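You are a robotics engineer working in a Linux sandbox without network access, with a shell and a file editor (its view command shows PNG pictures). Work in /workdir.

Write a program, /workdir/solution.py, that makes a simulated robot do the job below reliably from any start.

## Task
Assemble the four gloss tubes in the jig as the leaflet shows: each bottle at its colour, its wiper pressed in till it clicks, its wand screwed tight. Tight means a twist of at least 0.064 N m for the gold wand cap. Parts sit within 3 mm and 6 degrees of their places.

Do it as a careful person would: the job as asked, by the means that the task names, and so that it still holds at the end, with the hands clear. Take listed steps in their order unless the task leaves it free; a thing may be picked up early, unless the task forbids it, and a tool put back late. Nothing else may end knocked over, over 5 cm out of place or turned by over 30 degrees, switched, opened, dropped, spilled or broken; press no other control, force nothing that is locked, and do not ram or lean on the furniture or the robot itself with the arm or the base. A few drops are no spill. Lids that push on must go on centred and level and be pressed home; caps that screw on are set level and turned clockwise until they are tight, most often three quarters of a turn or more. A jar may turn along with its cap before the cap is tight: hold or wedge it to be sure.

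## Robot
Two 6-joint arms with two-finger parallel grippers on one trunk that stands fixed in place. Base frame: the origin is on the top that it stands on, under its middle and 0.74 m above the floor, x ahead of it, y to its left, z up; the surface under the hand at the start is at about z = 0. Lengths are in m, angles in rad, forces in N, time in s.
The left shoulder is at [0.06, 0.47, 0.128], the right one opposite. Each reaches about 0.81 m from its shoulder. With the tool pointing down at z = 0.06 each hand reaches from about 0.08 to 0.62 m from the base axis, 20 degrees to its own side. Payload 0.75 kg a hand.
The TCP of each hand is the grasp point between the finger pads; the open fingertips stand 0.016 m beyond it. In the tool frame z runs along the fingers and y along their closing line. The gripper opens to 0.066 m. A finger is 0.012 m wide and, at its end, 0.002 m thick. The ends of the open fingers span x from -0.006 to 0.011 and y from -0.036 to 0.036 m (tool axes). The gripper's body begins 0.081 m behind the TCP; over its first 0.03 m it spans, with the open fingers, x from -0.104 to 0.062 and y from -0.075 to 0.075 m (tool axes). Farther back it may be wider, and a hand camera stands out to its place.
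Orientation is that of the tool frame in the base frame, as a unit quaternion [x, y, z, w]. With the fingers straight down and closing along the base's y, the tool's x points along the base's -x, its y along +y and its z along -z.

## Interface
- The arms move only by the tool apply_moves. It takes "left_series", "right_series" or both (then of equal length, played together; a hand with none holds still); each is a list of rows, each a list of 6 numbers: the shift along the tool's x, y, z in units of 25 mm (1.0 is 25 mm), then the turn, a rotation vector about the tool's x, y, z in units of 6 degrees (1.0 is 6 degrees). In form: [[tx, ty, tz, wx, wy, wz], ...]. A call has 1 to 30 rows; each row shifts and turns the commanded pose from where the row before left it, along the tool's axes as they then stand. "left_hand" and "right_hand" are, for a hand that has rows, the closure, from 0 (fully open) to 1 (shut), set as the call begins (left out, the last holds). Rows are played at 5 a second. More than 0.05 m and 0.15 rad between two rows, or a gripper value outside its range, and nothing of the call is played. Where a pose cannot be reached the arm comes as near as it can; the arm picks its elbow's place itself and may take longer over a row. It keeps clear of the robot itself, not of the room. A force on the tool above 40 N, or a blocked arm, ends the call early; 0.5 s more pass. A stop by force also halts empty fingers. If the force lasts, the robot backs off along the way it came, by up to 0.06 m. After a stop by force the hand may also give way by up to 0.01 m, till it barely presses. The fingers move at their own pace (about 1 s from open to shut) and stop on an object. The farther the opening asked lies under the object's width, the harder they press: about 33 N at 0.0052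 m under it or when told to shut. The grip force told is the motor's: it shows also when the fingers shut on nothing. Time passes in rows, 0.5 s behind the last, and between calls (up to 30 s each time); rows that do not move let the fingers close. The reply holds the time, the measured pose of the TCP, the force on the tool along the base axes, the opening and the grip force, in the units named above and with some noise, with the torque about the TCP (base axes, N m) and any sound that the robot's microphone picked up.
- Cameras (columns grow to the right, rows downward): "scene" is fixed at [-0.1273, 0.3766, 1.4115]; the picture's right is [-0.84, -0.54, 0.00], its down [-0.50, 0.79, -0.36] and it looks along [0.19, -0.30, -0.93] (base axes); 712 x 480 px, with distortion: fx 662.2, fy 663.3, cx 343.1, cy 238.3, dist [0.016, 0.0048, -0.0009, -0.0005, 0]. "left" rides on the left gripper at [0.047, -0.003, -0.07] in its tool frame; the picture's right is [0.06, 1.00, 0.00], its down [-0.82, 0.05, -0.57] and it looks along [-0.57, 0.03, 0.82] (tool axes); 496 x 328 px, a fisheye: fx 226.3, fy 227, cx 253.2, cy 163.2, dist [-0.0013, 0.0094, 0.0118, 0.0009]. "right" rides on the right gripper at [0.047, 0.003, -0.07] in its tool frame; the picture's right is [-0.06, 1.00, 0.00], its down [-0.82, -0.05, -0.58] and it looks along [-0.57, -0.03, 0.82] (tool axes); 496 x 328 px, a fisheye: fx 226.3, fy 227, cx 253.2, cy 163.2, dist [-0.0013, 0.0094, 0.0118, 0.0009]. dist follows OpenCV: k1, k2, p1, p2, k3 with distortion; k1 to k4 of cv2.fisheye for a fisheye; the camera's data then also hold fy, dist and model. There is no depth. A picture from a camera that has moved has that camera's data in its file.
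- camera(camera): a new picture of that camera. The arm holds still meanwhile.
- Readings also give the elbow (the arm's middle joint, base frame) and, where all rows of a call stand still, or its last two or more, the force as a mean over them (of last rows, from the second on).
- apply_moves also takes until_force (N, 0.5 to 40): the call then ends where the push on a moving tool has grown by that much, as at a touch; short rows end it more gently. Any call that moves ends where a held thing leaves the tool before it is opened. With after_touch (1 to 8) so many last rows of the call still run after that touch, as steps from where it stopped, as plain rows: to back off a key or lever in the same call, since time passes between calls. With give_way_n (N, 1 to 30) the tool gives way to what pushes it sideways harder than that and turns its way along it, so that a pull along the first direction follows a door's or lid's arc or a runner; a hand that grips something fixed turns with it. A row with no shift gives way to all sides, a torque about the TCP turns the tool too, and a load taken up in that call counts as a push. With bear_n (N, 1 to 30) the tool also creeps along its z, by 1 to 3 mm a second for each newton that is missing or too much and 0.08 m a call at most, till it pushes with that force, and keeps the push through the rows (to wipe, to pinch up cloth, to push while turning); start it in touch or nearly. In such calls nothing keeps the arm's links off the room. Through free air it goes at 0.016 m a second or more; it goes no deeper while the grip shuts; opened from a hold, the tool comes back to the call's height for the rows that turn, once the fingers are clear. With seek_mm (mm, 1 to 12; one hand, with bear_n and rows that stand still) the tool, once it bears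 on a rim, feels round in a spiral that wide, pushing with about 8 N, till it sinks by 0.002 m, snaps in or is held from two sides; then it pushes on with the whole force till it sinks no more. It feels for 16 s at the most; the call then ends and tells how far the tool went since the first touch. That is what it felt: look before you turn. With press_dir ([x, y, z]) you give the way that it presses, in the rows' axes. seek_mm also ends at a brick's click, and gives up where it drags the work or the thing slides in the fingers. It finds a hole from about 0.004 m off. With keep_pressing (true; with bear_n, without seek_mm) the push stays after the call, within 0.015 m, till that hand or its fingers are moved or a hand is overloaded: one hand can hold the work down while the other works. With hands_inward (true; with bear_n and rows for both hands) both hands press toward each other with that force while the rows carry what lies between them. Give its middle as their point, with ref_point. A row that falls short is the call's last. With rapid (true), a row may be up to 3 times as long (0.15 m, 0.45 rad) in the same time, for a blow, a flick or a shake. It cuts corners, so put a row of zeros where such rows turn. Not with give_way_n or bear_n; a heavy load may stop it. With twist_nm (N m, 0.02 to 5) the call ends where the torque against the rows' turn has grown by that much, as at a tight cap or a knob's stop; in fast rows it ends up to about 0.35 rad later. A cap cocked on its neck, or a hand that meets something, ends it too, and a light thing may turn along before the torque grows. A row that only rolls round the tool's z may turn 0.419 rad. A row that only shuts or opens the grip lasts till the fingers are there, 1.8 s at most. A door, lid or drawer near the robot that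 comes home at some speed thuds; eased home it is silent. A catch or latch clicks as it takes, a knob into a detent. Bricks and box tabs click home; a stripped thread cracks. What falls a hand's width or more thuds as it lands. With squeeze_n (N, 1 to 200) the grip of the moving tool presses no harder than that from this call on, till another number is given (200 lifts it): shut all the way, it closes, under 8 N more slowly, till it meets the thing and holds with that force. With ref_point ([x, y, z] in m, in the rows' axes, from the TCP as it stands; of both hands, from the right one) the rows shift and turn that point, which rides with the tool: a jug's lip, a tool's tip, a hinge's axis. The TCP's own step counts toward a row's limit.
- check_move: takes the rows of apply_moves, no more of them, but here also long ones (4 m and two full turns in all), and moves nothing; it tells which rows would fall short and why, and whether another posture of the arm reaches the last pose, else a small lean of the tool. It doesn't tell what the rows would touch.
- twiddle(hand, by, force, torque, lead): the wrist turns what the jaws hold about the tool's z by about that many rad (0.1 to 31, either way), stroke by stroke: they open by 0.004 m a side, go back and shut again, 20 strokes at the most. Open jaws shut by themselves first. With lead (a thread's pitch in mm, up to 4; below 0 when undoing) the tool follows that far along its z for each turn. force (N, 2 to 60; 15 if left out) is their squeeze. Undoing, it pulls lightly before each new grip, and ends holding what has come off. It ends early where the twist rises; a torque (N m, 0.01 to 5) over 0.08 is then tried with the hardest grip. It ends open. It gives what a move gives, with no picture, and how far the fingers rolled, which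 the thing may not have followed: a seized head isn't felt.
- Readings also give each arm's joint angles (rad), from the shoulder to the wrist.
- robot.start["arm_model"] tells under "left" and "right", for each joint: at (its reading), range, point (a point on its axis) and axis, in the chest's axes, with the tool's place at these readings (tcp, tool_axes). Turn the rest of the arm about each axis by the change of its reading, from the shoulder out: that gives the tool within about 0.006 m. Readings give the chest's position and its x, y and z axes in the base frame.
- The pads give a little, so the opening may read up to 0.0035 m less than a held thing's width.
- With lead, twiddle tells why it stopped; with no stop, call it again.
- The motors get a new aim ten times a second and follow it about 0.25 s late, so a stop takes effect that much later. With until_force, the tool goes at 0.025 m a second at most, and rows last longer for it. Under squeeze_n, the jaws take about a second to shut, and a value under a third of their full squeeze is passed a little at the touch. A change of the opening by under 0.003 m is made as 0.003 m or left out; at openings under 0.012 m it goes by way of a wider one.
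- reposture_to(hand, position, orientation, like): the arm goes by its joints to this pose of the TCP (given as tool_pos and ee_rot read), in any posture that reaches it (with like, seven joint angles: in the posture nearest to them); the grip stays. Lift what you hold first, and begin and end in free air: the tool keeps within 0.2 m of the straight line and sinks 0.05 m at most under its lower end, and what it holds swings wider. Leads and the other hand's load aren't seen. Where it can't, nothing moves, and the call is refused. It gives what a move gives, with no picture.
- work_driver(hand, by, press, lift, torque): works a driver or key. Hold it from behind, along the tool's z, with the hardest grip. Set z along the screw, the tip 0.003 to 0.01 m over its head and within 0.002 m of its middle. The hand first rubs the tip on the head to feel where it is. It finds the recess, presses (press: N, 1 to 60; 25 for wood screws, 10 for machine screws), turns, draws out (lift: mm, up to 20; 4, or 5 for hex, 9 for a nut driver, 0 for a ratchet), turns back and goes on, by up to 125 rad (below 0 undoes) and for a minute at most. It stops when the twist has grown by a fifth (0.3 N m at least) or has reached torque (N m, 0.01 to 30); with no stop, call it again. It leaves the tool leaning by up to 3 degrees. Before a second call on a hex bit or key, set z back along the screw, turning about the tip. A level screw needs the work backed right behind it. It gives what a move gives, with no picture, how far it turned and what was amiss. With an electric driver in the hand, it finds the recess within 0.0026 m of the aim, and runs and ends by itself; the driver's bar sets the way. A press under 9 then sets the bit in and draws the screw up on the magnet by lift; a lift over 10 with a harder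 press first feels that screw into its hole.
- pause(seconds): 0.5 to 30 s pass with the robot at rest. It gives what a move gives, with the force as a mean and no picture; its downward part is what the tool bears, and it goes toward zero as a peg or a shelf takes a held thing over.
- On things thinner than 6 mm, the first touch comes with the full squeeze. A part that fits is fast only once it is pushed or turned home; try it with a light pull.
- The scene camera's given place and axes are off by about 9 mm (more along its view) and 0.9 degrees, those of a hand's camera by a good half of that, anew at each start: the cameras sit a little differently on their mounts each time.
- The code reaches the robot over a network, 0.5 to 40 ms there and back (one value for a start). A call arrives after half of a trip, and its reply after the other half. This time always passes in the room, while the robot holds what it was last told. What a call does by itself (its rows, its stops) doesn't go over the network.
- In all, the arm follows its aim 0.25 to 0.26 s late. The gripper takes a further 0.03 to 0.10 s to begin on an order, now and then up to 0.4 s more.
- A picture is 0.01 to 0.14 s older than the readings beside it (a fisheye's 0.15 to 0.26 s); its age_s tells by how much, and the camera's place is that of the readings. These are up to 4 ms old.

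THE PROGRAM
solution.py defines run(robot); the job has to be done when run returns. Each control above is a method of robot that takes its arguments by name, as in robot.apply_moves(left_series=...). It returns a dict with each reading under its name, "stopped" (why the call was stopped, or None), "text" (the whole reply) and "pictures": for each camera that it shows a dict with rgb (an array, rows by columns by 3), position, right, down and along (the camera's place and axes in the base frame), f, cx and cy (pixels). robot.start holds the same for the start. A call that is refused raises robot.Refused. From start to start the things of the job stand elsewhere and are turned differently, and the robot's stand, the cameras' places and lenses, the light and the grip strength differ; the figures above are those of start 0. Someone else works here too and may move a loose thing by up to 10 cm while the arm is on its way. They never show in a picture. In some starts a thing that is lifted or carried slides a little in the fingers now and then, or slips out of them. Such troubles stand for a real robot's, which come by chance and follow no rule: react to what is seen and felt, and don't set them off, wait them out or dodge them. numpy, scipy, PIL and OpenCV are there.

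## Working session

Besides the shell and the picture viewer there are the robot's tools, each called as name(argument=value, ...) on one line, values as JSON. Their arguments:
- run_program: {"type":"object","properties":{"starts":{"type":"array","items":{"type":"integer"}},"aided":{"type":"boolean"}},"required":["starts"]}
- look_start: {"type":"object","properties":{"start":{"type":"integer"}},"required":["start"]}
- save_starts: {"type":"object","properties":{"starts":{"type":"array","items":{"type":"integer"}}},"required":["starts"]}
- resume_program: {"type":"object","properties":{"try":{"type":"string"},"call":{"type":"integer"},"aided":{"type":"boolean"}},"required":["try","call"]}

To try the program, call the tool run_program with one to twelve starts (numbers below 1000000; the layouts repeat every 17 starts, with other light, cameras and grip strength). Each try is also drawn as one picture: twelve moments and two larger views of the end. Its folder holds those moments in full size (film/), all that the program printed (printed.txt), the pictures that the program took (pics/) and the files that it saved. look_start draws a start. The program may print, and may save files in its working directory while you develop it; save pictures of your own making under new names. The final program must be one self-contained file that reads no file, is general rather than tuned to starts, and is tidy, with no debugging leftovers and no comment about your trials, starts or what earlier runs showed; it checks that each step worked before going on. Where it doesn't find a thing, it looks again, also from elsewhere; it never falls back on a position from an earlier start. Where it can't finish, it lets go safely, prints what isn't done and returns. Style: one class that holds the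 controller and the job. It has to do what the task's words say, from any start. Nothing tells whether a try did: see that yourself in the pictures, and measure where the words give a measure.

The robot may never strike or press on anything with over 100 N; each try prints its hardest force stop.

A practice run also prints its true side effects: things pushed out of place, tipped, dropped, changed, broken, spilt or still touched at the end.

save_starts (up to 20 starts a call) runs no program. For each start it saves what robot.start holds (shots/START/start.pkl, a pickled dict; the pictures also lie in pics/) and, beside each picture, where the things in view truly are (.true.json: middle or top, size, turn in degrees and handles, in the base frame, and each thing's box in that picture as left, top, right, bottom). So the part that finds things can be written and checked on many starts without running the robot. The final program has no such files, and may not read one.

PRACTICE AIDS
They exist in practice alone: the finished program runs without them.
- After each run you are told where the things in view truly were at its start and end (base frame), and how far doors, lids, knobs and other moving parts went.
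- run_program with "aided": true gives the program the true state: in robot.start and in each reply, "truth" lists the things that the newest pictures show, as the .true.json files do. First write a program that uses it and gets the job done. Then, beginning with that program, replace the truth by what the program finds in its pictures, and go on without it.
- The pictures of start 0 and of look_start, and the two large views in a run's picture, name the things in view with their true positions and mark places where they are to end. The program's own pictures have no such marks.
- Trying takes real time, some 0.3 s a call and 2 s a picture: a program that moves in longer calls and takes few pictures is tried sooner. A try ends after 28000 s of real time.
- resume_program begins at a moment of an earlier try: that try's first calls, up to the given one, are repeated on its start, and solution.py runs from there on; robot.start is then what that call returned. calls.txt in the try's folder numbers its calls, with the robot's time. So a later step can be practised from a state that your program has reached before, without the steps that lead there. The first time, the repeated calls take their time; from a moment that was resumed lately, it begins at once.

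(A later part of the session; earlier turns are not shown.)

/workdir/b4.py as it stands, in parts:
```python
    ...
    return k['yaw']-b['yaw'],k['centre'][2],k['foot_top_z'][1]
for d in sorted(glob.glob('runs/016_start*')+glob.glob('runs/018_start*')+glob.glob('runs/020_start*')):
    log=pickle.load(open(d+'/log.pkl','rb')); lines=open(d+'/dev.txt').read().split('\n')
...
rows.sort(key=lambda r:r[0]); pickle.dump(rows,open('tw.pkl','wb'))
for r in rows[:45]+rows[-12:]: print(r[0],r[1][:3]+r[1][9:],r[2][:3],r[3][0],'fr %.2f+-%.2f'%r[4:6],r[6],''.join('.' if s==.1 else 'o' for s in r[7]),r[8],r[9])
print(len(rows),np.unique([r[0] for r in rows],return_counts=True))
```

run_program(starts=[85,86,87,88,89,90,91,92,93,94], aided=true)

```text
start 85: the program ran to its end; ended at 1192 s after 968 calls; force stops 0; side effects: none; picture: runs/023_start85/film.png
truly, at the start (base frame, m): capping jig middle [0.318, 0.023, 0.017], turned -90.0 degrees; pink gloss bottle middle [0.382, 0.236, 0.043], turned -86.0 degrees; red gloss bottle middle [0.236, 0.378, 0.037], turned -124.0 degrees; orange gloss bottle middle [0.121, 0.184, 0.037], turned -49.0 degrees; purple gloss bottle middle [0.378, 0.3, 0.043], turned -86.0 degrees; neck wiper middle [0.232, -0.13, 0.006], turned -175.0 degrees; gold wand cap middle [0.453, 0.039, 0.011], turned -47.0 degrees; neck wiper middle [0.213, -0.211, 0.006], turned 19.0 degrees; gold wand cap middle [0.254, -0.407, 0.011], turned -107.0 degrees; neck wiper middle [0.13, -0.359, 0.006], turned 173.0 degrees; gold wand cap middle [0.438, -0.169, 0.011], turned -150.0 degrees; neck wiper middle [0.254, -0.297, 0.006], turned -138.0 degrees; gold wand cap middle [0.448, -0.388, 0.011], turned -138.0 degrees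; wand rack middle [0.338, -0.248, 0.034], turned -90.0 degrees; gloss tube leaflet middle [0.584, 0.021, 0.133], turned -87.0 degrees; black air hose middle [0.493, -0.345, 0.004]
truly, at the end (base frame, m): capping jig middle [0.318, 0.023, 0.017], turned -90.0 degrees; pink gloss bottle middle [0.326, 0.11, 0.047], turned -91.0 degrees; red gloss bottle middle [0.326, 0.052, 0.047], turned -90.0 degrees; orange gloss bottle middle [0.326, -0.006, 0.047], turned -1.0 degrees; purple gloss bottle middle [0.326, -0.064, 0.047], turned 179.0 degrees; gold wand cap middle [0.326, -0.064, 0.061], turned 171.0 degrees; gold wand cap middle [0.326, -0.006, 0.061], turned 154.0 degrees; gold wand cap middle [0.326, 0.11, 0.061], turned 168.0 degrees; gold wand cap middle [0.326, 0.052, 0.061], turned -173.0 degrees; bottle board middle [0.345, 0.267, 0.008], turned -86.0 degrees; wand rack middle [0.338, -0.248, 0.034], turned -90.0 degrees; blue air hose middle [0.493, 0.391, 0.004]; black hose plug middle [0.471, -0.457, 0.007], turned 0.0 degrees; black air hose middle [0.493, -0.345, 0.004]; blue hose plug middle [0.471, 0.502, 0.007], turned 180.0 degrees; black hose plug middle [0.515, -0.457, 0.007], turned 0.0 degrees
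The purple tube is finished.
The orange tube is finished.
The red tube is finished.
The pink tube is finished.

start 86: the program ran to its end; ended at 1164 s after 939 calls; force stops 0; side effects: none; picture: runs/023_start86/film.png
truly, at the start (base frame, m): capping jig middle [0.268, 0.073, 0.017], turned -90.0 degrees; pink gloss bottle middle [0.319, 0.282, 0.043], turned -95.0 degrees; red gloss bottle middle [0.16, 0.344, 0.037], turned 138.0 degrees; orange gloss bottle middle [0.131, 0.113, 0.037], turned 90.0 degrees; purple gloss bottle middle [0.324, 0.346, 0.043], turned -95.0 degrees; neck wiper middle [0.187, -0.089, 0.006], turned -141.0 degrees; gold wand cap middle [0.374, -0.282, 0.011], turned -143.0 degrees; neck wiper middle [0.158, -0.194, 0.006], turned -57.0 degrees; gold wand cap middle [0.35, -0.035, 0.011], turned -14.0 degrees; neck wiper middle [0.199, -0.238, 0.006], turned -110.0 degrees; gold wand cap middle [0.407, -0.265, 0.011], turned 67.0 degrees; neck wiper middle [0.212, -0.334, 0.006], turned -154.0 degrees; gold wand cap middle [0.377, -0.154, 0.01], turned 129.0 degrees; gloss tube leaflet middle [0.518, 0.072, 0.133], turned -90.0 degrees; wand rack middle [0.288, -0.198, 0.034], turned -90.0 degrees; black air hose middle [0.443, -0.295, 0.004]
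truly, at the end (base frame, m): capping jig middle [0.268, 0.073, 0.017], turned -90.0 degrees; pink gloss bottle middle [0.276, 0.16, 0.047], turned -91.0 degrees; red gloss bottle middle [0.276, 0.102, 0.047], turned 179.0 degrees; orange gloss bottle middle [0.276, 0.044, 0.047], turned 89.0 degrees; purple gloss bottle middle [0.276, -0.014, 0.047], turned 179.0 degrees; gold wand cap middle [0.276, 0.044, 0.061], turned -70.0 degrees; gold wand cap middle [0.276, -0.014, 0.061], turned 165.0 degrees; gold wand cap middle [0.276, 0.16, 0.061], turned 20.0 degrees; gold wand cap middle [0.276, 0.102, 0.061], turned -152.0 degrees; bottle board middle [0.289, 0.316, 0.008], turned -96.0 degrees; wand rack middle [0.288, -0.198, 0.034], turned -90.0 degrees; black hose plug middle [0.421, -0.406, 0.007], turned 0.0 degrees; blue air hose middle [0.443, 0.441, 0.004]; black air hose middle [0.443, -0.294, 0.004]; black hose plug middle [0.465, -0.407, 0.007], turned 0.0 degrees; blue hose plug middle [0.421, 0.552, 0.007], turned 180.0 degrees
Setback: the wiper is not where it was
The purple tube is finished.
The orange tube is finished.
The red tube is finished.
The pink tube is finished.

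start 87: the program ran to its end; ended at 1113 s after 899 calls; force stops 0; side effects: none; picture: runs/023_start87/film.png
truly, at the start (base frame, m): capping jig middle [0.268, 0.073, 0.017], turned -90.0 degrees; pink gloss bottle middle [0.393, 0.169, 0.037], turned -35.0 degrees; red gloss bottle middle [0.257, 0.358, 0.043], turned -95.0 degrees; orange gloss bottle middle [0.251, 0.295, 0.043], turned -95.0 degrees; purple gloss bottle middle [0.321, 0.353, 0.043], turned -95.0 degrees; neck wiper middle [0.083, -0.139, 0.006], turned -16.0 degrees; gold wand cap middle [0.307, -0.344, 0.011], turned 157.0 degrees; neck wiper middle [0.146, -0.232, 0.006], turned -161.0 degrees; gold wand cap middle [0.37, -0.164, 0.01], turned -78.0 degrees; neck wiper middle [0.115, -0.279, 0.006], turned 179.0 degrees; gold wand cap middle [0.223, -0.359, 0.01], turned -174.0 degrees; neck wiper middle [0.187, -0.205, 0.006], turned -102.0 degrees; gold wand cap middle [0.124, -0.081, 0.01], turned 71.0 degrees; wand rack middle [0.288, -0.198, 0.034], turned -90.0 degrees; gloss tube leaflet middle [0.557, 0.052, 0.133], turned -95.0 degrees; black air hose middle [0.443, -0.295, 0.004]
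truly, at the end (base frame, m): capping jig middle [0.268, 0.073, 0.017], turned -90.0 degrees; pink gloss bottle middle [0.276, 0.16, 0.047], turned -91.0 degrees; red gloss bottle middle [0.276, 0.102, 0.047], turned -91.0 degrees; orange gloss bottle middle [0.276, 0.044, 0.047], turned -91.0 degrees; purple gloss bottle middle [0.276, -0.014, 0.047], turned 179.0 degrees; gold wand cap middle [0.276, 0.102, 0.061], turned -141.0 degrees; gold wand cap middle [0.276, 0.16, 0.061], turned -177.0 degrees; gold wand cap middle [0.276, 0.044, 0.061], turned -151.0 degrees; gold wand cap middle [0.276, -0.014, 0.061], turned -151.0 degrees; bottle board middle [0.285, 0.324, 0.008], turned -96.0 degrees; wand rack middle [0.288, -0.198, 0.034], turned -90.0 degrees; black hose plug middle [0.421, -0.407, 0.007], turned 0.0 degrees; blue air hose middle [0.443, 0.44, 0.004]; black air hose middle [0.443, -0.295, 0.004]; blue air hose middle [0.528, 0.44, 0.004]; black air hose middle [0.528, -0.295, 0.004]
The purple tube is finished.
The orange tube is finished.
The red tube is finished.
The pink tube is finished.

start 88: the program ran to its end; ended at 1097 s after 860 calls; force stops 0; side effects: none; picture: runs/023_start88/film.png
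truly, at the start (base frame, m): capping jig middle [0.268, 0.073, 0.017], turned -90.0 degrees; pink gloss bottle middle [0.383, 0.367, 0.037], turned -17.0 degrees; red gloss bottle middle [0.248, 0.468, 0.037], turned -122.0 degrees; orange gloss bottle middle [0.255, 0.291, 0.043], turned -85.0 degrees; purple gloss bottle middle [0.314, 0.36, 0.043], turned -85.0 degrees; neck wiper middle [0.164, -0.044, 0.006], turned -7.0 degrees; gold wand cap middle [0.404, 0.089, 0.012], turned 136.0 degrees; neck wiper middle [0.146, -0.172, 0.006], turned 100.0 degrees; gold wand cap middle [0.363, -0.292, 0.012], turned 128.0 degrees; neck wiper middle [0.152, -0.281, 0.006], turned -119.0 degrees; gold wand cap middle [0.367, -0.36, 0.011], turned 35.0 degrees; neck wiper middle [0.253, -0.276, 0.014], turned -90.0 degrees; gold wand cap middle [0.349, -0.131, 0.056], turned -136.0 degrees; wand rack middle [0.288, -0.198, 0.034], turned -90.0 degrees; gloss tube leaflet middle [0.534, 0.049, 0.133], turned -102.0 degrees; bottle board middle [0.285, 0.326, 0.008], turned -85.0 degrees
truly, at the end (base frame, m): capping jig middle [0.268, 0.073, 0.017], turned -90.0 degrees; pink gloss bottle middle [0.276, 0.16, 0.047], turned -91.0 degrees; red gloss bottle middle [0.276, 0.102, 0.047], turned 179.0 degrees; orange gloss bottle middle [0.276, 0.044, 0.047], turned -91.0 degrees; purple gloss bottle middle [0.276, -0.014, 0.047], turned 179.0 degrees; gold wand cap middle [0.276, 0.102, 0.061], turned 62.0 degrees; gold wand cap middle [0.276, 0.16, 0.061], turned 117.0 degrees; gold wand cap middle [0.276, 0.044, 0.061], turned 92.0 degrees; gold wand cap middle [0.276, -0.014, 0.061], turned -91.0 degrees; bottle board middle [0.284, 0.327, 0.008], turned -85.0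 degrees; wand rack middle [0.288, -0.198, 0.034], turned -90.0 degrees; black hose plug middle [0.421, -0.407, 0.007], turned 0.0 degrees; blue air hose middle [0.443, 0.441, 0.004]; black air hose middle [0.443, -0.295, 0.004]; black hose plug middle [0.465, -0.407, 0.007], turned 0.0 degrees; black hose plug middle [0.506, -0.407, 0.007], turned 0.0 degrees
The purple tube is finished.
The orange tube is finished.
The red tube is finished.
The pink tube is finished.

start 89: the program ran to its end; ended at 1271 s after 988 calls; force stops 0; side effects: none; picture: runs/023_start89/film.png
truly, at the start (base frame, m): capping jig middle [0.268, 0.073, 0.017], turned -90.0 degrees; pink gloss bottle middle [0.354, 0.208, 0.037], turned 33.0 degrees; red gloss bottle middle [0.18, 0.392, 0.037], turned 62.0 degrees; orange gloss bottle middle [0.123, 0.296, 0.037], turned -2.0 degrees; purple gloss bottle middle [0.326, 0.357, 0.043], turned -88.0 degrees; neck wiper middle [0.16, -0.066, 0.006], turned 81.0 degrees; gold wand cap middle [0.283, -0.095, 0.011], turned 157.0 degrees; neck wiper middle [0.237, -0.2, 0.014], turned -176.0 degrees; gold wand cap middle [0.307, -0.365, 0.01], turned 144.0 degrees; neck wiper middle [0.152, -0.314, 0.006], turned 133.0 degrees; gold wand cap middle [0.371, -0.161, 0.011], turned -13.0 degrees; neck wiper middle [0.154, -0.234, 0.006], turned -95.0 degrees; gold wand cap middle [0.38, -0.336, 0.011], turned -95.0 degrees; gloss tube leaflet middle [0.539, 0.033, 0.133], turned -92.0 degrees; wand rack middle [0.288, -0.198, 0.034], turned -90.0 degrees; black air hose middle [0.443, -0.295, 0.004]
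truly, at the end (base frame, m): capping jig middle [0.268, 0.073, 0.017], turned -90.0 degrees; pink gloss bottle middle [0.276, 0.16, 0.047], turned -1.0 degrees; red gloss bottle middle [0.276, 0.102, 0.047], turned 89.0 degrees; orange gloss bottle middle [0.276, 0.044, 0.047], turned -1.0 degrees; purple gloss bottle middle [0.276, -0.014, 0.047], turned 179.0 degrees; gold wand cap middle [0.276, 0.16, 0.061], turned 146.0 degrees; gold wand cap middle [0.276, -0.014, 0.061], turned -158.0 degrees; gold wand cap middle [0.276, 0.102, 0.061], turned -158.0 degrees; gold wand cap middle [0.276, 0.044, 0.061], turned -158.0 degrees; bottle board middle [0.295, 0.324, 0.008], turned -88.0 degrees; wand rack middle [0.288, -0.198, 0.034], turned -90.0 degrees; black hose plug middle [0.421, -0.407, 0.007], turned 0.0 degrees; blue air hose middle [0.443, 0.441, 0.004]; black air hose middle [0.443, -0.295, 0.004]; black hose plug middle [0.465, -0.407, 0.007], turned 0.0 degrees; black hose plug middle [0.506, -0.407, 0.007], turned 0.0 degrees
The purple tube is finished.
The orange tube is finished.
The red tube is finished.
The pink tube is finished.

start 90: the program ran to its end; ended at 1310 s after 1011 calls; force stops 0; side effects: none; picture: runs/023_start90/film.png
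truly, at the start (base frame, m): capping jig middle [0.218, 0.023, 0.017], turned -90.0 degrees; pink gloss bottle middle [0.331, 0.189, 0.037], turned -1.0 degrees; red gloss bottle middle [0.192, 0.301, 0.043], turned -83.0 degrees; orange gloss bottle middle [0.199, 0.238, 0.043], turned -83.0 degrees; purple gloss bottle middle [0.255, 0.309, 0.043], turned -83.0 degrees; neck wiper middle [0.133, -0.107, 0.006], turned 71.0 degrees; gold wand cap middle [0.372, -0.242, 0.011], turned 112.0 degrees; neck wiper middle [0.105, -0.231, 0.006], turned -34.0 degrees; gold wand cap middle [0.294, 0.096, 0.011], turned -30.0 degrees; neck wiper middle [0.108, -0.276, 0.006], turned -105.0 degrees; gold wand cap middle [0.1, -0.198, 0.011], turned 46.0 degrees; neck wiper middle [0.165, -0.301, 0.014], turned -167.0 degrees; gold wand cap middle [0.368, -0.093, 0.011], turned 30.0 degrees; gloss tube leaflet middle [0.482, 0.017, 0.133], turned -85.0 degrees; wand rack middle [0.214, -0.248, 0.034], turned -91.0 degrees; bottle board middle [0.227, 0.273, 0.008], turned -83.0 degrees
truly, at the end (base frame, m): capping jig middle [0.218, 0.023, 0.017], turned -90.0 degrees; pink gloss bottle middle [0.226, 0.11, 0.047], turned -1.0 degrees; red gloss bottle middle [0.226, 0.052, 0.047], turned -91.0 degrees; orange gloss bottle middle [0.226, -0.006, 0.047], turned -91.0 degrees; purple gloss bottle middle [0.226, -0.064, 0.047], turned 179.0 degrees; gold wand cap middle [0.226, 0.11, 0.061], turned -84.0 degrees; gold wand cap middle [0.226, 0.052, 0.061], turned 51.0 degrees; gold wand cap middle [0.226, -0.006, 0.061], turned 160.0 degrees; gold wand cap middle [0.226, -0.064, 0.061], turned 66.0 degrees; wand rack middle [0.214, -0.248, 0.034], turned -91.0 degrees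; bottle board middle [0.227, 0.274, 0.008], turned -83.0 degrees; blue air hose middle [0.393, 0.391, 0.004]; black air hose middle [0.393, -0.345, 0.004]; black hose plug middle [0.371, -0.457, 0.007], turned 0.0 degrees; blue hose plug middle [0.371, 0.502, 0.007], turned 180.0 degrees; black hose plug middle [0.415, -0.457, 0.007], turned 0.0 degrees
Setback: the wiper is not between the fingers
Setback: the wand is not where it was
The purple tube is finished.
The orange tube is finished.
The red tube is finished.
The pink tube is finished.

start 91: the program ran to its end; ended at 1150 s after 906 calls; force stops 0; side effects: none; picture: runs/023_start91/film.png
truly, at the start (base frame, m): capping jig middle [0.268, 0.073, 0.017], turned -90.0 degrees; pink gloss bottle middle [0.349, 0.194, 0.037], turned -95.0 degrees; red gloss bottle middle [0.256, 0.344, 0.043], turned -90.0 degrees; orange gloss bottle middle [0.122, 0.272, 0.037], turned 74.0 degrees; purple gloss bottle middle [0.32, 0.344, 0.043], turned -90.0 degrees; neck wiper middle [0.199, -0.134, 0.006], turned 152.0 degrees; gold wand cap middle [0.357, -0.347, 0.01], turned -25.0 degrees; neck wiper middle [0.253, -0.172, 0.014], turned -90.0 degrees; gold wand cap middle [0.268, -0.069, 0.01], turned 171.0 degrees; neck wiper middle [0.234, -0.253, 0.014], turned -32.0 degrees; gold wand cap middle [0.355, 0.11, 0.011], turned -30.0 degrees; neck wiper middle [0.25, -0.289, 0.014], turned 85.0 degrees; gold wand cap middle [0.284, -0.123, 0.019], turned 37.0 degrees; black air hose middle [0.443, -0.295, 0.004]; gloss tube leaflet middle [0.524, 0.062, 0.133], turned -99.0 degrees; black hose plug middle [0.421, -0.407, 0.007], turned 0.0 degrees
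truly, at the end (base frame, m): capping jig middle [0.268, 0.073, 0.017], turned -90.0 degrees; pink gloss bottle middle [0.276, 0.16, 0.047], turned -91.0 degrees; red gloss bottle middle [0.276, 0.102, 0.047], turned -90.0 degrees; orange gloss bottle middle [0.276, 0.044, 0.047], turned 90.0 degrees; purple gloss bottle middle [0.276, -0.014, 0.047], turned 179.0 degrees; gold wand cap middle [0.276, 0.102, 0.061], turned -142.0 degrees; gold wand cap middle [0.276, 0.16, 0.061], turned -170.0 degrees; gold wand cap middle [0.276, 0.044, 0.061], turned -145.0 degrees; gold wand cap middle [0.276, -0.014, 0.061], turned -129.0 degrees; bottle board middle [0.285, 0.313, 0.008], turned -89.0 degrees; wand rack middle [0.288, -0.198, 0.034], turned -90.0 degrees; blue air hose middle [0.443, 0.441, 0.004]; black air hose middle [0.443, -0.295, 0.004]; black hose plug middle [0.465, -0.407, 0.007], turned 0.0 degrees; blue hose plug middle [0.421, 0.552, 0.007], turned 180.0 degrees; black hose plug middle [0.506, -0.407, 0.007], turned 0.0 degrees
The purple tube is finished.
The orange tube is finished.
The red tube is finished.
The pink tube is finished.

start 92: the program ran to its end; ended at 1438 s after 1189 calls; force stops 0; side effects: none; picture: runs/023_start92/film.png
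truly, at the start (base frame, m): capping jig middle [0.318, 0.023, 0.017], turned -90.0 degrees; pink gloss bottle middle [0.395, 0.222, 0.043], turned -73.0 degrees; red gloss bottle middle [0.156, 0.334, 0.037], turned 28.0 degrees; orange gloss bottle middle [0.186, 0.165, 0.037], turned -43.0 degrees; purple gloss bottle middle [0.377, 0.283, 0.043], turned -73.0 degrees; neck wiper middle [0.14, -0.13, 0.006], turned -100.0 degrees; gold wand cap middle [0.421, -0.313, 0.011], turned 146.0 degrees; neck wiper middle [0.281, -0.204, 0.014], turned -171.0 degrees; gold wand cap middle [0.33, -0.386, 0.011], turned -67.0 degrees; neck wiper middle [0.164, -0.381, 0.006], turned -64.0 degrees; gold wand cap middle [0.415, -0.349, 0.011], turned 137.0 degrees; neck wiper middle [0.215, -0.284, 0.006], turned 53.0 degrees; gold wand cap middle [0.378, -0.04, 0.011], turned 144.0 degrees; wand rack middle [0.338, -0.248, 0.034], turned -90.0 degrees; black air hose middle [0.493, -0.345, 0.004]; gloss tube leaflet middle [0.573, 0.047, 0.133], turned -89.0 degrees
truly, at the end (base frame, m): capping jig middle [0.318, 0.023, 0.017], turned -90.0 degrees; pink gloss bottle middle [0.326, 0.11, 0.047], turned -90.0 degrees; red gloss bottle middle [0.326, 0.052, 0.047], turned -91.0 degrees; orange gloss bottle middle [0.326, -0.006, 0.047], turned -91.0 degrees; purple gloss bottle middle [0.326, -0.064, 0.047], turned -90.0 degrees; gold wand cap middle [0.326, -0.006, 0.061], turned 172.0 degrees; gold wand cap middle [0.326, 0.11, 0.061], turned -157.0 degrees; gold wand cap middle [0.326, 0.052, 0.061], turned 50.0 degrees; gold wand cap middle [0.326, -0.064, 0.061], turned 144.0 degrees; wand rack middle [0.337, -0.248, 0.034], turned -90.0 degrees; bottle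 board middle [0.355, 0.243, 0.008], turned -73.0 degrees; black hose plug middle [0.471, -0.457, 0.007], turned 0.0 degrees; black air hose middle [0.493, -0.345, 0.004]; blue air hose middle [0.493, 0.39, 0.004]; blue hose plug middle [0.471, 0.502, 0.007], turned 180.0 degrees; black hose plug middle [0.515, -0.457, 0.007], turned 0.0 degrees
Setback: the red bottle doesn't go in
Setback: the wiper doesn't show straight in the orange tube
The purple tube is finished.
The orange tube is finished.
The red tube is finished.
The pink tube is finished.

start 93: the program ran to its end; ended at 1251 s after 975 calls; force stops 0; side effects: none; picture: runs/023_start93/film.png
truly, at the start (base frame, m): capping jig middle [0.268, 0.073, 0.017], turned -90.0 degrees; pink gloss bottle middle [0.372, 0.205, 0.037], turned -28.0 degrees; red gloss bottle middle [0.243, 0.342, 0.043], turned -79.0 degrees; orange gloss bottle middle [0.255, 0.279, 0.043], turned -79.0 degrees; purple gloss bottle middle [0.306, 0.354, 0.043], turned -79.0 degrees; neck wiper middle [0.153, -0.05, 0.006], turned -153.0 degrees; gold wand cap middle [0.405, -0.131, 0.011], turned -120.0 degrees; neck wiper middle [0.124, -0.318, 0.006], turned 58.0 degrees; gold wand cap middle [0.319, -0.313, 0.011], turned 89.0 degrees; neck wiper middle [0.154, -0.242, 0.006], turned -12.0 degrees; gold wand cap middle [0.379, 0.115, 0.01], turned 17.0 degrees; neck wiper middle [0.216, -0.276, 0.006], turned 87.0 degrees; gold wand cap middle [0.418, -0.053, 0.01], turned -82.0 degrees; wand rack middle [0.288, -0.198, 0.034], turned -90.0 degrees; gloss tube leaflet middle [0.538, 0.087, 0.133], turned -85.0 degrees; bottle board middle [0.281, 0.316, 0.008], turned -79.0 degrees
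truly, at the end (base frame, m): capping jig middle [0.268, 0.073, 0.017], turned -90.0 degrees; pink gloss bottle middle [0.276, 0.16, 0.047], turned -1.0 degrees; red gloss bottle middle [0.276, 0.102, 0.047], turned -91.0 degrees; orange gloss bottle middle [0.276, 0.044, 0.047], turned -91.0 degrees; purple gloss bottle middle [0.276, -0.014, 0.047], turned 180.0 degrees; gold wand cap middle [0.276, 0.044, 0.061], turned -55.0 degrees; gold wand cap middle [0.276, 0.16, 0.061], turned -174.0 degrees; gold wand cap middle [0.276, 0.102, 0.061], turned -174.0 degrees; gold wand cap middle [0.276, -0.014, 0.061], turned 150.0 degrees; bottle board middle [0.279, 0.316, 0.008], turned -79.0 degrees; wand rack middle [0.289, -0.197, 0.034], turned -90.0 degrees; black hose plug middle [0.421, -0.407, 0.007], turned 0.0 degrees; black air hose middle [0.443, -0.295, 0.004]; black hose plug middle [0.465, -0.407, 0.007], turned 0.0 degrees; blue hose plug middle [0.421, 0.552, 0.007], turned 180.0 degrees; black hose plug middle [0.506, -0.407, 0.007], turned 0.0 degrees
Setback: the wiper doesn't show straight in the pink tube
The purple tube is finished.
The orange tube is finished.
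The red tube is finished.
The pink tube is finished.

start 94: the program ran to its end; ended at 1479 s after 1070 calls; force stops 0; side effects: none; picture: runs/023_start94/film.png
truly, at the start (base frame, m): capping jig middle [0.168, 0.073, 0.017], turned -90.0 degrees; pink gloss bottle middle [0.22, 0.28, 0.043], turned -90.0 degrees; red gloss bottle middle [-0.038, 0.302, 0.037], turned 1.0 degrees; orange gloss bottle middle [0.053, 0.178, 0.037], turned -14.0 degrees; purple gloss bottle middle [0.22, 0.344, 0.043], turned -90.0 degrees; neck wiper middle [0.182, -0.149, 0.014], turned 81.0 degrees; gold wand cap middle [0.163, -0.257, 0.019], turned 144.0 degrees; neck wiper middle [0.087, -0.291, 0.006], turned 141.0 degrees; gold wand cap middle [0.284, -0.312, 0.011], turned -129.0 degrees; neck wiper middle [0.119, -0.333, 0.006], turned -160.0 degrees; gold wand cap middle [0.294, -0.1, 0.011], turned -28.0 degrees; neck wiper middle [0.019, -0.282, 0.006], turned -144.0 degrees; gold wand cap middle [0.317, -0.194, 0.011], turned 74.0 degrees; black hose plug middle [0.406, -0.407, 0.007], turned 0.0 degrees; black hose plug middle [0.365, -0.407, 0.007], turned 0.0 degrees; blue air hose middle [0.428, 0.44, 0.004]
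truly, at the end (base frame, m): capping jig middle [0.168, 0.073, 0.017], turned -90.0 degrees; pink gloss bottle middle [0.176, 0.16, 0.047], turned -91.0 degrees; red gloss bottle middle [0.176, 0.102, 0.047], turned -1.0 degrees; orange gloss bottle middle [0.176, 0.044, 0.047], turned 0.0 degrees; purple gloss bottle middle [0.176, -0.014, 0.047], turned -91.0 degrees; gold wand cap middle [0.176, 0.16, 0.061], turned -161.0 degrees; gold wand cap middle [0.176, 0.102, 0.061], turned 21.0 degrees; gold wand cap middle [0.176, -0.014, 0.061], turned 74.0 degrees; gold wand cap middle [0.176, 0.044, 0.061], turned 73.0 degrees; black hose plug middle [0.321, -0.407, 0.007], turned 0.0 degrees; bottle board middle [0.188, 0.312, 0.008], turned -90.0 degrees; black air hose middle [0.343, -0.295, 0.004]; blue air hose middle [0.343, 0.44, 0.004]; black hose plug middle [0.365, -0.407, 0.007], turned 0.0 degrees; wand rack middle [0.176, -0.2, 0.034], turned -88.0 degrees; black hose plug middle [0.406, -0.407, 0.007], turned 0.0 degrees
Setback: the wand doesn't go in
The purple tube is finished.
The orange tube is finished.
The red tube is finished.
The pink tube is finished.
```

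```bash
cd /workdir && sed -i "s#glob.glob('runs/016_start\*')+glob.glob('runs/018_start\*')+glob.glob('runs/020_start\*')#glob.glob('runs/023_start*')#; s#rows\[:45\]+rows\[-12:\]#rows#" b4.py && OMP_NUM_THREADS=1 python3 b4.py; grep -E "!! advance" runs/023_start*/dev.txt | cut -c1-200; cat lg.sh
```

```text
719.0 02385 pur r fr 0.00+-0.03 [0.05 0.04 0.08 0.07 0.15 0.14 0.26] ooo.... 0.11 0.104
719.0 02385 ora r fr 0.02+-0.02 [-0.02  0.01  0.05  0.12  0.11  0.23  0.24] oooo... 0.11 0.104
719.0 02385 pin l fr 0.00+-0.02 [0.06 0.03 0.09 0.13 0.12 0.13 0.21] ooo.... 0.11 0.104
719.0 02388 red l fr 0.02+-0.02 [-0.04  0.01 -0.04  0.02  0.19  0.16  0.24] ooooo.. 0.11 0.104
719.0 02390 pin l fr 0.01+-0.02 [0.01 0.01 0.01 0.03 0.09 0.15 0.27] ooooo.. 0.11 0.104
719.0 02391 pin l fr 0.02+-0.02 [-0.05 -0.03 -0.03  0.08  0.14  0.16  0.21] oooo... 0.11 0.104
719.0 02392 ora r fr 0.01+-0.01 [0.01 0.04 0.01 0.07 0.1  0.1  0.26] oooo... 0.11 0.104
719.0 02393 pin l fr 0.01+-0.03 [-0.02  0.    0.02  0.06  0.15  0.21] ooooo. 0.11 0.104
720.0 02386 pur r fr 0.02+-0.02 [ 0.03  0.01 -0.03  0.05  0.1   0.2   0.27] ooooo.. 0.11 0.104
720.0 02386 pin l fr 0.01+-0.03 [0.01 0.04 0.03 0.04 0.16 0.24] ooooo. 0.11 0.104
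720.0 02387 pur r fr 0.01+-0.02 [0.04 0.02 0.01 0.05 0.24 0.26] ooooo. 0.11 0.104
720.0 02387 ora l fr 0.02+-0.01 [-0.01  0.05  0.21  0.14  0.11  0.22  0.27] ooo.... 0.11 0.104
720.0 02387 red l fr 0.01+-0.01 [ 0.02  0.05 -0.04  0.03  0.19  0.13  0.25] ooooo.. 0.11 0.104
720.0 02388 pur r fr 0.01+-0.02 [ 0.02 -0.01  0.01  0.09  0.11  0.09  0.29] oooo... 0.11 0.104
720.0 02388 ora l fr 0.01+-0.02 [ 0.01 -0.01  0.06  0.06  0.17  0.15  0.29] ooooo.. 0.11 0.104
720.0 02388 pin l fr 0.03+-0.02 [-0.02 -0.04 -0.02  0.01  0.27  0.23] ooooo. 0.11 0.104
720.0 02389 pur r fr 0.01+-0.01 [-0.01  0.01  0.05  0.12  0.12  0.11  0.28] oooo... 0.11 0.104
720.0 02389 ora l fr 0.02+-0.02 [0.01 0.02 0.   0.06 0.29 0.32] ooooo. 0.11 0.104
720.0 02389 red l fr 0.01+-0.01 [0.   0.02 0.01 0.06 0.2  0.36] ooooo. 0.11 0.104
720.0 02390 pur r fr 0.03+-0.01 [-0.01  0.06  0.19  0.13  0.09  0.18  0.27] ooo.... 0.11 0.104
720.0 02390 ora r fr 0.01+-0.02 [0.01 0.06 0.16 0.15 0.1  0.23 0.22] ooo.... 0.11 0.104
720.0 02391 pur r fr 0.03+-0.01 [ 0.03 -0.02  0.    0.06  0.2   0.32] ooooo. 0.11 0.104
720.0 02391 red l fr 0.02+-0.03 [0.01 0.   0.02 0.04 0.18 0.17 0.3 ] ooooo.. 0.11 0.104
720.0 02392 red l fr 0.02+-0.03 [-0.01  0.   -0.01  0.06  0.19  0.21] ooooo. 0.11 0.104
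720.0 02392 pin l fr 0.03+-0.02 [0.06 0.01 0.07 0.12 0.12 0.22 0.25] ooo.... 0.11 0.104
720.0 02393 ora l fr 0.02+-0.02 [-0.    0.01  0.04  0.12  0.15  0.2   0.26] oooo... 0.11 0.104
720.0 02393 red l fr 0.01+-0.02 [0.03 0.01 0.08 0.12 0.14 0.17 0.15] ooo.... 0.11 0.104
720.0 02394 pur r fr 0.01+-0.01 [-0.01 -0.    0.01  0.05  0.26  0.2 ] ooooo. 0.11 0.104
720.0 02394 pin l fr 0.02+-0.03 [-0.02 -0.06  0.05  0.14  0.14  0.13  0.25] oooo... 0.11 0.104
721.0 02385 red l fr -0.00+-0.02 [0.04 0.01 0.09 0.12 0.09 0.19 0.25] ooo.... 0.11 0.104
721.0 02386 ora l fr 0.01+-0.01 [-0.01  0.01  0.04  0.05  0.23  0.18] ooooo. 0.11 0.104
721.0 02386 red l fr 0.01+-0.02 [-0.01 -0.01  0.03  0.06  0.18  0.21] ooooo. 0.11 0.104
721.0 02387 pin l fr 0.02+-0.02 [-0.01  0.02  0.07  0.1   0.15  0.2   0.11] ooo.... 0.11 0.104
721.0 02389 pin l fr 0.01+-0.01 [ 0.02  0.03 -0.04  0.07  0.09  0.14  0.23] oooo... 0.11 0.104
721.0 02390 red l fr 0.01+-0.02 [-0.    0.04  0.18  0.15  0.1   0.14  0.29] ooo.... 0.11 0.104
721.0 02391 ora l fr 0.01+-0.02 [-0.02  0.01  0.08  0.12  0.11  0.22  0.2 ] ooo.... 0.11 0.104
721.0 02392 pur r fr 0.01+-0.03 [0.03 0.05 0.16 0.13 0.1  0.2  0.19] ooo.... 0.11 0.104
721.0 02393 pur r fr 0.00+-0.02 [ 0.01 -0.    0.03  0.06  0.24  0.3 ] ooooo. 0.11 0.104
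721.0 02394 ora l fr 0.02+-0.03 [ 0.03 -0.02  0.1   0.17  0.1   0.19  0.16] ooo.... 0.11 0.104
721.0 02394 red l fr 0.01+-0.02 [-0.02  0.    0.    0.04  0.15  0.15  0.25] ooooo.. 0.11 0.104
40 (array([719., 720., 721.]), array([ 8, 21, 11]))
runs/023_start86/dev.txt: 339  438  130    !! advance the wiper is not where it was shares 
runs/023_start90/dev.txt: 349  447  138    !! advance the wiper is not between the fingers shares 
runs/023_start90/dev.txt: 646  900  285    !! advance the wand is not where it was shares 
runs/023_start92/dev.txt: 277  344  106    !! advance the red bottle doesn't go in shares 
runs/023_start92/dev.txt: 460  535  136    !! advance the wiper doesn't show straight in the orange tube shares 
runs/023_start93/dev.txt: 349  446  141    !! advance the wiper doesn't show straight in the pink tube shares 
runs/023_start94/dev.txt: 575  784  224    !! advance the wand doesn't go in shares 
#!/bin/bash
# lg.sh run from to
awk -v a=$2 -v b=$3 '$1>=a && $1<=b' runs/$1/dev.txt | grep -v ' settle ' | awk '/ roll /{printf "%s(%s) ", $NF, $5; next}{print}' | sed -E 's/ +/ /g' | cut -c1-${4:-190}
```

```bash
cd /workdir && ./lg.sh 023_start92 215 300 170 | head -90
```

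```text
 216 292 101 see_in_hand True red slid [-0.2 0.2 0.9] [ 0.3 -1.7 0.3] | err [ 4.1 -1.4 -0.7] tilt 2/1 yaw 0.6 w23.4 sh 0.59/64 last 0.51/64 n64
 216 292 102 see_tube red err [ 4.9 -1.7 0.7] tilt 0/0 yaw 0.2 sh 0.74/238 last 0.74/238 n10
 220 296 103 see_in_hand True red slid [-5.6 -0. -0.8] [ 0.3 -19.6 0.2] | err [-7.1 -1.1 -0.9] tilt 17/2 yaw 0.0 w23.4 sh 0.60/71 last 0.59/70 n64
 220 296 103 see_tube red err [ 5.1 -1.4 0.5] tilt 0/0 yaw 0.2 sh 0.73/242 last 0.73/242 n10
 224 300 104 see_in_hand True red slid [-0.2 -0.2 -0.3] [ 0.2 -4.1 0.2] | err [ 3.5 -1.8 -0.5] tilt 16/20 yaw 1.0 w23.4 sh 0.60/62 last 0.60/62 n64
 224 300 104 see_tube red err [ 5.4 -1.9 0.5] tilt 0/0 yaw 0.2 sh 0.70/153 last 0.49/118 n10
 227 304 105 see_in_hand True red slid [ 0.3 0. -0.9] [ 0.3 -3.9 0.2] | err [ 3.1 -1.4 0.5] tilt 0/4 yaw 0.1 w23.4 sh 0.58/64 last 0.58/64 n64
 227 304 105 see_tube red err [ 5.1 -1.8 0.6] tilt 0/0 yaw 0.2 sh 0.75/224 last 0.75/224 n10
 227 304 105 lower left
 235 311 106 push True [-0.3 0.2 -5.7] F [-1.3 1.6 10.8]
 242 317 106 push True [-3.6 0.7 -6.3] F [-3.3 1.3 10.1]
 250 323 106 push True [-1.5 0.6 -4.9] F [-2.5 1.5 10.6]
 257 328 106 push True [-1. 2.4 -5.7] F [-2.2 -1.6 13.7]
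 265 335 106 push True [-2.6 -0.1 -6. ] F [-3.2 1.5 12.5]
 272 340 106 push True [-1.8 -0.2 -5.7] F [-1.2 -2. 5.4]
 276 343 106 push True [-1.3 3.1 -6.5] F [-0.7 -0.7 9.9]
 277 344 106 !! advance the red bottle doesn't go in shares 
 277 344 106 recover
 278 346 106 advance red
 278 346 106 put_down left
 281 348 107 see_in_hand True red slid [ 0.1 0.1 -0.2] [ 0.6 -4.3 0.6] | err [ 3.7 -1.5 1. ] tilt 0/1 yaw 0.7 w23.4 sh 0.62/66 last 0.61/64 n64
 287 355 107 push True [ 0.5 -1.2 -2.3] F [-4.2 6. 6. ]
 289 357 107 fingers 44 -> 44.4 
```

```bash
cd /workdir && ./lg.sh 023_start92 430 490 170 | head -50; echo ------; ./lg.sh 023_start93 322 380 170 | head -50
```

```text
 431 507 133 see_again wiper True err [ 5.9 -2.2 0. ] tilt 0/0 sh 0.87/60 last 0.83/60 n9
 435 510 133 push True [-0.4 0.3 -0.2] F [0.4 1.2 2.4]
 437 512 133 fingers 0 -> 14.7 
 441 518 133 see_in_hand True wiper slid [ 0.8 0. -0.5] [0. 0. 0.] | err [ 5.1 -0.4 0.4] tilt 1/1 w14.7 
 441 518 134 see_tube orange err [ 5.1 -0.7 -0.2] tilt 0/0 yaw 0.2 sh 0.75/216 last 0.60/90 n11
 446 523 134 see_in_hand True wiper slid [ 0.8 0. -0.5] [0. 0. 0.] | err [ 5. -0.2 0.1] tilt 0/0 w14.7 
 446 523 135 see_tube orange err [ 5.1 -0.6 -0.1] tilt 0/0 yaw -0.1 sh 0.76/188 last 0.52/72 n11
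 446 523 135 lower right
 454 530 135 push True [ 1.2 -0.7 -0.8] F [-0.8 -1.1 7.3]
 455 531 135 push True [ 1.3 -0.8 -5.7] F [-4.5 -7.2 4.8]
 457 533 135 fingers 32 -> 32.5 
 460 535 136 see_tube orange err [ 5.2 -1.1 0.6] tilt 0/0 yaw 0.3 sh 0.62/313 last 0.30/113 n11
 460 535 136 see_wiper sh 0.50 err [ 6.3 -1.9 1.2] tilt 47/58 sh 0.50/70 last 0.31/77 n49
 460 535 136 !! advance the wiper doesn't show straight in the orange tube shares 
 460 535 136 recover
 461 537 136 advance orange
 464 539 137 see_tube orange err [ 5.5 -1.2 0.3] tilt 0/0 yaw 0.1 sh 0.67/293 last 0.21/72 n11
 464 539 138 see_wiper sh 0.75 err [ 5.6 -1.1 0.4] tilt 53/58 sh 0.75/71 last 0.28/74 n49
 464 539 138 fetch wiper
 464 539 141 take wiper@[331. -7. 86.] right a30 h12 o25 lean23 side-4 c2.6
 467 551 141 see_again wiper True err [ 5.4 -1. 0.6] tilt 53/58 sh 0.68/64 last 0.23/61 n9
 472 556 143 see_again wiper True err [ 6.1 -1.7 1.5] tilt 53/58 sh 0.72/48 last 0.68/48 n9
 474 558 143 push True [-0.4 0.4 0.6] F [1. 1.4 2.9]
 476 560 143 fingers 0 -> 14.0 
 477 562 143 put_down right
 480 566 144 see_in_hand True wiper slid [0.2 0. 1.6] [0. 0. 0.] | err [ 7. -2.5 1.7] tilt 0/6 w14.0 
 484 571 144 push True [ 0.9 -0.4 -3.6] F [-2.2 -6.8 6.2]
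 486 573 144 fingers 25 -> 24.8 
------
 322 417 137 see_again wiper True err [-4.5 -0.4 -0.5] tilt 77/80 sh 0.65/63 last 0.24/67 n108
 326 422 137 push True [-1.6 -0.7 -1.9] F [-1.8 0.7 3.6]
 329 425 137 fingers 0 -> 14.1 
 333 431 137 see_in_hand True wiper slid [ 1.5 0. -1. ] [0. 0. 0.] | err [-6.2 0.8 -0.5] tilt 1/2 w14.1 
 333 431 138 see_tube pink err [-5.6 0. -0.4] tilt 0/0 yaw 0.2 sh 0.63/68 last 0.44/40 n11
 336 435 138 see_in_hand True wiper slid [ 1.5 0. -1. ] [0. 0. 0.] | err [-5.9 1.4 -0.1] tilt 0/2 w14.1 
 336 435 139 see_tube pink err [-5.3 -0.3 -0.4] tilt 0/0 yaw 0.2 sh 0.57/55 last 0.33/32 n11
 336 435 139 lower right
 343 441 139 push True [ 0.9 -1.5 -2.8] F [ 7.6 11.1 2.1]
 344 442 139 push True [ 1.1 -1.8 -7.6] F [ 7.5 10.3 3.6]
 346 444 139 fingers 32 -> 32.3 
 349 446 140 see_tube pink err [-5.6 -0.6 -0.1] tilt 0/0 yaw 0.4 sh 0.53/220 last 0.21/88 n11
 349 446 141 see_wiper sh 0.53 err [-5.2 -0.2 1.5] tilt 48/46 sh 0.53/70 last 0.18/57 n49
 349 446 141 !! advance the wiper doesn't show straight in the pink tube shares 
 349 446 141 recover
 350 448 141 advance pink
 354 455 142 see_tube pink err [-5.3 -0.8 -0.5] tilt 0/0 yaw 0.3 sh 0.68/523 last 0.34/92 n11
 354 455 142 see_wiper sh 0.73 err [-4.9 -0.2 -1.7] tilt 35/46 sh 0.73/51 last 0.23/69 n49
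 354 455 142 fetch wiper
 354 455 146 take wiper@[270. 161. 83.] left a15 h12 o32 lean20 side4 c1.6
 357 463 146 see_again wiper True err [-4.6 0.6 -1.6] tilt 35/46 sh 0.85/48 last 0.85/48 n9
 358 465 147 fingers 25 -> 25.0 
 361 468 148 see_again wiper True err [-5. 0.5 -1. ] tilt 35/46 sh 0.77/48 last 0.74/48 n9
 363 470 148 push True [-0.9 -0.8 0.1] F [-1.2 -0.4 2.9]
 365 472 148 fingers 0 -> 14.1 
 366 473 148 put_down left
 369 478 149 see_in_hand True wiper slid [0. 0. 1.] [0. 0. 0.] | err [-4.4 0.3 1. ] tilt 0/18 w14.1 
 371 480 149 push True [ 0.6 1. -2.6] F [-0.6 -0.5 10.3]
 373 482 149 fingers 25 -> 25.0 
```

```bash
cd /workdir && cat dev.py | head -120; sed -n 1,228p src/20_world.py | grep -n "HANDLING" -B25 -A25 | head -110
```

```text
# ---- development harness (not part of the final program)
import pickle, time, traceback, copy, functools
class Recorder:
    def __init__(s,robot):
        s._r=robot; s.start=robot.start; s.Refused=robot.Refused; s.log=[('start',{},s.slim(robot.start),None)]; s.truth=robot.start.get('truth'); s.job=None
        s.snaps=[]; s.t=0; s.depth=0; s.fits=[]; s.t0=time.process_time()
    def slim(s,r):
        r=dict(r); r['pictures']={k:{a:b for a,b in p.items() if a!='rgb'} for k,p in (r.get('pictures') or {}).items()}; return r
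    def __getattr__(s,name):
        def call(**kw):
            try: r=getattr(s._r,name)(**kw)
            except s.Refused as e: s.note('# REFUSED',name,str(e)[:200]); raise
            if r.get('truth'): s.truth=r['truth']
            s.log.append((name,kw,s.slim(r),None)); s.t=r.get('t',s.t)
            for p in (r.get('pictures') or {}).values(): p['call']=len(s.log)-1
            if name!='camera':
                extra=[l for l in r['text'].split('\n') if not l.startswith(('t:','left_','right_','chest','stops so')) and 'allow a turn' not in l]
                if r.get('stopped') or extra: s.note('#',r['stopped'],extra)
            return r
        return call
    def note(s,*a):
        with open('dev.txt','a') as f: print('%4d %4.0f %4.0f'%(len(s.log)-1,s.t,time.process_time()-s.t0),'  '*s.depth,*a,file=f)
import numpy as np
def small_view(v): return Record(hand=v.hand,joints=v.joints,opening=v.opening,lens={a:b for a,b in v.lens.items() if a!='rgb'})
def state_of(job):
    def thing(t): return {k:v for k,v in vars(t).items() if k!='pieces'}
    return copy.deepcopy(dict(arms={h:{**vars(a),'held':thing(a.held) if a.held else None} for h,a in job.arms.items()},things=[thing(t) for t in job.things],
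        stages=job.stages,fixtures=job.fixtures[-1].middle[0] if len(job.fixtures)==len(FIXTURES)+1 else None,clutter=job.clutter.astype('f2'),views=[small_view(v) for v in job.views],tries=job.tries,hints=job.hints,clicks=job.clicks,
        reading={k:v for k,v in job.reading.items() if k not in('pictures','truth','arm_model')}))
CENTRE={'wiper':.00625,'wand':-.0125,'jig':.017,'rack':.034,'board':.008,'leaflet':.133}
def versus(rec,kind,T):
    "estimate minus truth, mm"
    c=spot(T,[0,0,CENTRE.get(kind,.0365)]); key={'wand':'wand cap','wiper':'wiper','rack':'rack','jig':'jig','board':'board','leaflet':'leaflet'}.get(kind,kind+' gloss')
    L=[t for t in rec.truth or [] if key in t['name']]
    if not L: return 'at %s'%(c*1e3)
    t=min(L,key=lambda t:norm(t['centre']-c)); s='err %s tilt %.0f/%.0f'%((c-t['centre'])*1e3,np.degrees(np.arccos(np.clip(T[2,2],-1,1))),t['tilt'])
    if kind in COLOURS or kind in FURNITURE: s+=' yaw %.1f'%((np.degrees(np.arctan2(T[1,0],T[0,0]))-t['yaw']+45)%90-45)
    return s
def instrument(job,rec):
    g=globals(); plain=g['fit']
    def fit_(*a,**k): r=plain(*a,**k); rec.fits.append(r); return r
    g['fit']=fit_
    def show(a):
        if isinstance(a,str): return a
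        if isinstance(a,Record) and hasattr(a,'kind'): return '%s@%s'%(a.kind,None if a.pose is None else np.round(middle(a.kind,a.pose)*1e3))
        if isinstance(a,Record) and hasattr(a,'hold'):
            return '%s a%.0f h%.0f o%.0f lean%.0f side%.0f c%.1f'%(a.hand,np.degrees(np.arccos(-a.hold.tool[2,2])),spot(a.hold.tool,a.hold.point)[2]*1e3,a.hold.opening*1e3,np.degrees(np.arccos(-a.tool[2,2])),np.degrees(np.arcsin(a.tool[2,1])),a.cost)
        return ''
    def wrap(name,after=None,enter=False,snap=False):
        f=getattr(job,name,None)
        if f is None: return
        def w(*a,**k):
            if enter: rec.note(name,*filter(None,map(show,a)))
            if snap:
                rec.snaps.append((len(rec.log)-1,name,state_of(job),[small_view(x) if hasattr(x,'lens') else ('thing',[t is x for t in job.things].index(True)) if any(t is x for t in job.things) else x if isinstance(x,(str,int,float,tuple,np.ndarray)) else None for x in a]))
            n=len(rec.fits); rec.depth+=enter
            try: r=f(*a,**k)
            except Setback as e:
                if enter or after: rec.note('!!',name,e,'shares',np.round([100*x.share for x in rec.fits[n:]][-9:]) if after else '')
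                raise
            finally: rec.depth-=enter
            if after:
                F=rec.fits[n:]; b=max(F,key=lambda x:x.share) if F else None
                rec.note(name,after(r,*a),'sh %.2f/%d last %.2f/%d n%d'%(b.share,b.shown,F[-1].share,F[-1].shown,len(F)) if F else '')
            if not rec.depth or name in('take_stock',): del rec.fits[:]
            return r
        setattr(job,name,w)
    for n in ('advance',): wrap(n,enter=True,snap=True)
    for n in ('prepare','take','put_down','fetch','press','screw','recover','look_everywhere','lower','clear_out'): wrap(n,enter=True)
    H=lambda v:job.arms[v.hand].held
    wrap('calibrate',lambda r,*a:' '.join('%s off %s mount %s'%(h,x.offset*1e3,(x.mount[:3,3]-CAMERA_MOUNT[h][:3,3])*1e3) for h,x in job.arms.items())+' jig '+versus(rec,'jig',job.jig.pose))
    wrap('take_stock',lambda r,*a:'missing %s hints %s'%([t.kind for t in job.things if not t.seen],[(k,c*1e3) for k,c in r]),snap=True)
    wrap('see_again',lambda r,v,t,*a:'%s %s %s'%(t.kind,r,versus(rec,t.kind,t.pose)),snap=True)
    def in_hand(r,v,*a):
        h=H(v); d=h.grip@h.hold.tool; return '%s '%r+'%s slid %s %s | %s w%.1f'%(h.kind,(spot(d,h.hold.point)-h.hold.point)*1e3,np.degrees(rotvec(d[:3,:3])),versus(rec,h.kind,v.tool@h.grip),v.opening*1e3)
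    wrap('see_in_hand',in_hand,snap=True)
    wrap('see_tube',lambda r,v,c:'%s %s'%(c,versus(rec,c,r) if job.stages[c] else versus(rec,'jig',job.jig.pose)),snap=True)
    wrap('seated',lambda r,v,c,f,s:'%s %s %s'%(c,s,r),snap=True)
    wrap('cap_is_down',lambda r,v,c:'%s %s'%(c,r),snap=True)
    wrap('see_wiper',lambda r,v,f:'sh %.2f %s'%(r.share,versus(rec,'wiper',r.pose)),snap=True)
    wrap('settle',lambda r,h,T,p=PAD,*a:'%s'%(job.miss(h,T,p)/MM_DEG))
    wrap('fingers',lambda r,h,o:'%.0f -> %.1f'%(o*1e3,job.opening(h)*1e3))
    wrap('roll',lambda r,h,a,*x:'%.2f %s q6 %.2f twist %.2f'%(a,r,job.joints(h)[5],job.twist(h)))
    glide=job.glide
    def glide_(h,T,*a,**k):
        r=glide(h,T,*a,**k)
        if k.get('learn') is False: rec.note('push',r,job.miss(h,T)[:3]*1e3,'F',np.array(job.reading[h+'_ft_force']))
        return r
    job.glide=glide_
def run(robot):
    np.set_printoptions(precision=1,suppress=True,linewidth=250)
    rec=Recorder(robot); job=GlossTubeJob(rec); rec.job=job; instrument(job,rec)
    try: main(job,rec)
    except Exception: rec.note(traceback.format_exc()); raise
    finally:
        rec.snaps.append((len(rec.log)-1,'end',state_of(job),[])); rec.note('end')
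        pickle.dump(rec.log,open('log.pkl','wb')); pickle.dump(rec.snaps,open('snaps.pkl','wb'))
188-
189-def next_part(colour, stage):
190-    return {EMPTY: colour, BOTTLE_IN: "wiper", WIPER_HOME: "wand"}.get(stage)
191-
192-
193-def assembled(parts):
194-    return [piece for kind, height in parts for piece in moved(SHAPES[kind], height * UP)]
195-
196-
197-def wiper_in_neck(tilt):
198-    """The poses over a bottle's foot of a wiper that has caught in the neck at a tilt, in all its turns."""
199-    centre = (69.25 + 9 * np.sin(tilt * DEG)) * MM * UP
200-    return yaws(30 if tilt else 360) @ pose(centre, turn(Y, tilt * DEG)) @ pose(-WIPER_TOP / 2 * UP)
201-
202-
203-def holds(leans, heights, depth, width, openings, cost=0.0, rolls=(0,)):
204-    """Ways to take a part: the fingers lean against its axis, which they meet at a height and reach past by a depth."""
205-    point = PAD - depth * MM * UP
206-    return [Record(tool=pose(height * MM * UP, turn(Y, lean * DEG) @ TOOL_DOWN @ turn(Z, roll * DEG)) @ pose(-point),
207-                   point=point, width=width * MM, opening=opening * MM, cost=cost)
208-            for lean, height, opening, roll in itertools.product(leans, heights, openings, rolls)]
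209-
210-
211-# For each kind: its holds, the step of its symmetry, its squeeze, its lowest point, how far the fingers must rise to be
212-# clear of it, and its heights over its seat: where it enters, where it is felt on the way down, where it may be let go.
213:HANDLING = {
214-    "wiper": Record(holds=holds((0, 15, 30), [11.9], 4.8, 16, (32, 25)) + holds((50, 62), [11.9], 4, 16, (32, 25), 0.3)
215-                    + holds((132, 140), [4.7], 2, 12, (30, 23), 1) + holds((160, 180), [5], 2, 12, [23], 3)
216-                    + holds([80], [6], 3, 13.7, [23], 5, rolls=range(0, 360, 45)),
217-                    step=15, squeeze=15, foot=0, clear=15 * MM, entry=10 * MM,
218-                    way_in=np.array([5, 0]) * MM, home=7.8 * MM),
219-    "wand": Record(holds=holds((0, 61, 70, 84), [16], 6, 22, (38, 29)) + holds((61, 78), (9, 23), 6, 22, (36, 29), 0.5)
220-                   + holds((100, 118), [16], 6, 22, (36, 29), 1) + holds((90, 112), [-10], 4, 5.5, [13], 2)
221-                   + holds((66, 90, 114), (-21, -34), 4, 5.5, [13], 2.5),
222-                   step=15, squeeze=200, foot=-56 * MM, clear=28 * MM, entry=62 * MM,
223-                   way_in=np.array([56, 50, 36, 20, 8, -1]) * MM, home=6 * MM),
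224-    **dict.fromkeys(COLOURS, Record(
225-        holds=holds((0, -14), [55], 7, 24, (44, 34)) + holds([28], [55], 7, 24, (44, 34), 0.2)
226-        + holds((45, 60, 80), [51], 7, 24, (44, 34), 0.4) + holds((80, 115), [20], 7, 24, [36], 3),
227-        step=90, squeeze=200, foot=0, clear=35 * MM, entry=24 * MM,
228-        way_in=np.array([18, 12, 4, -3]) * MM, home=13 * MM))}
```

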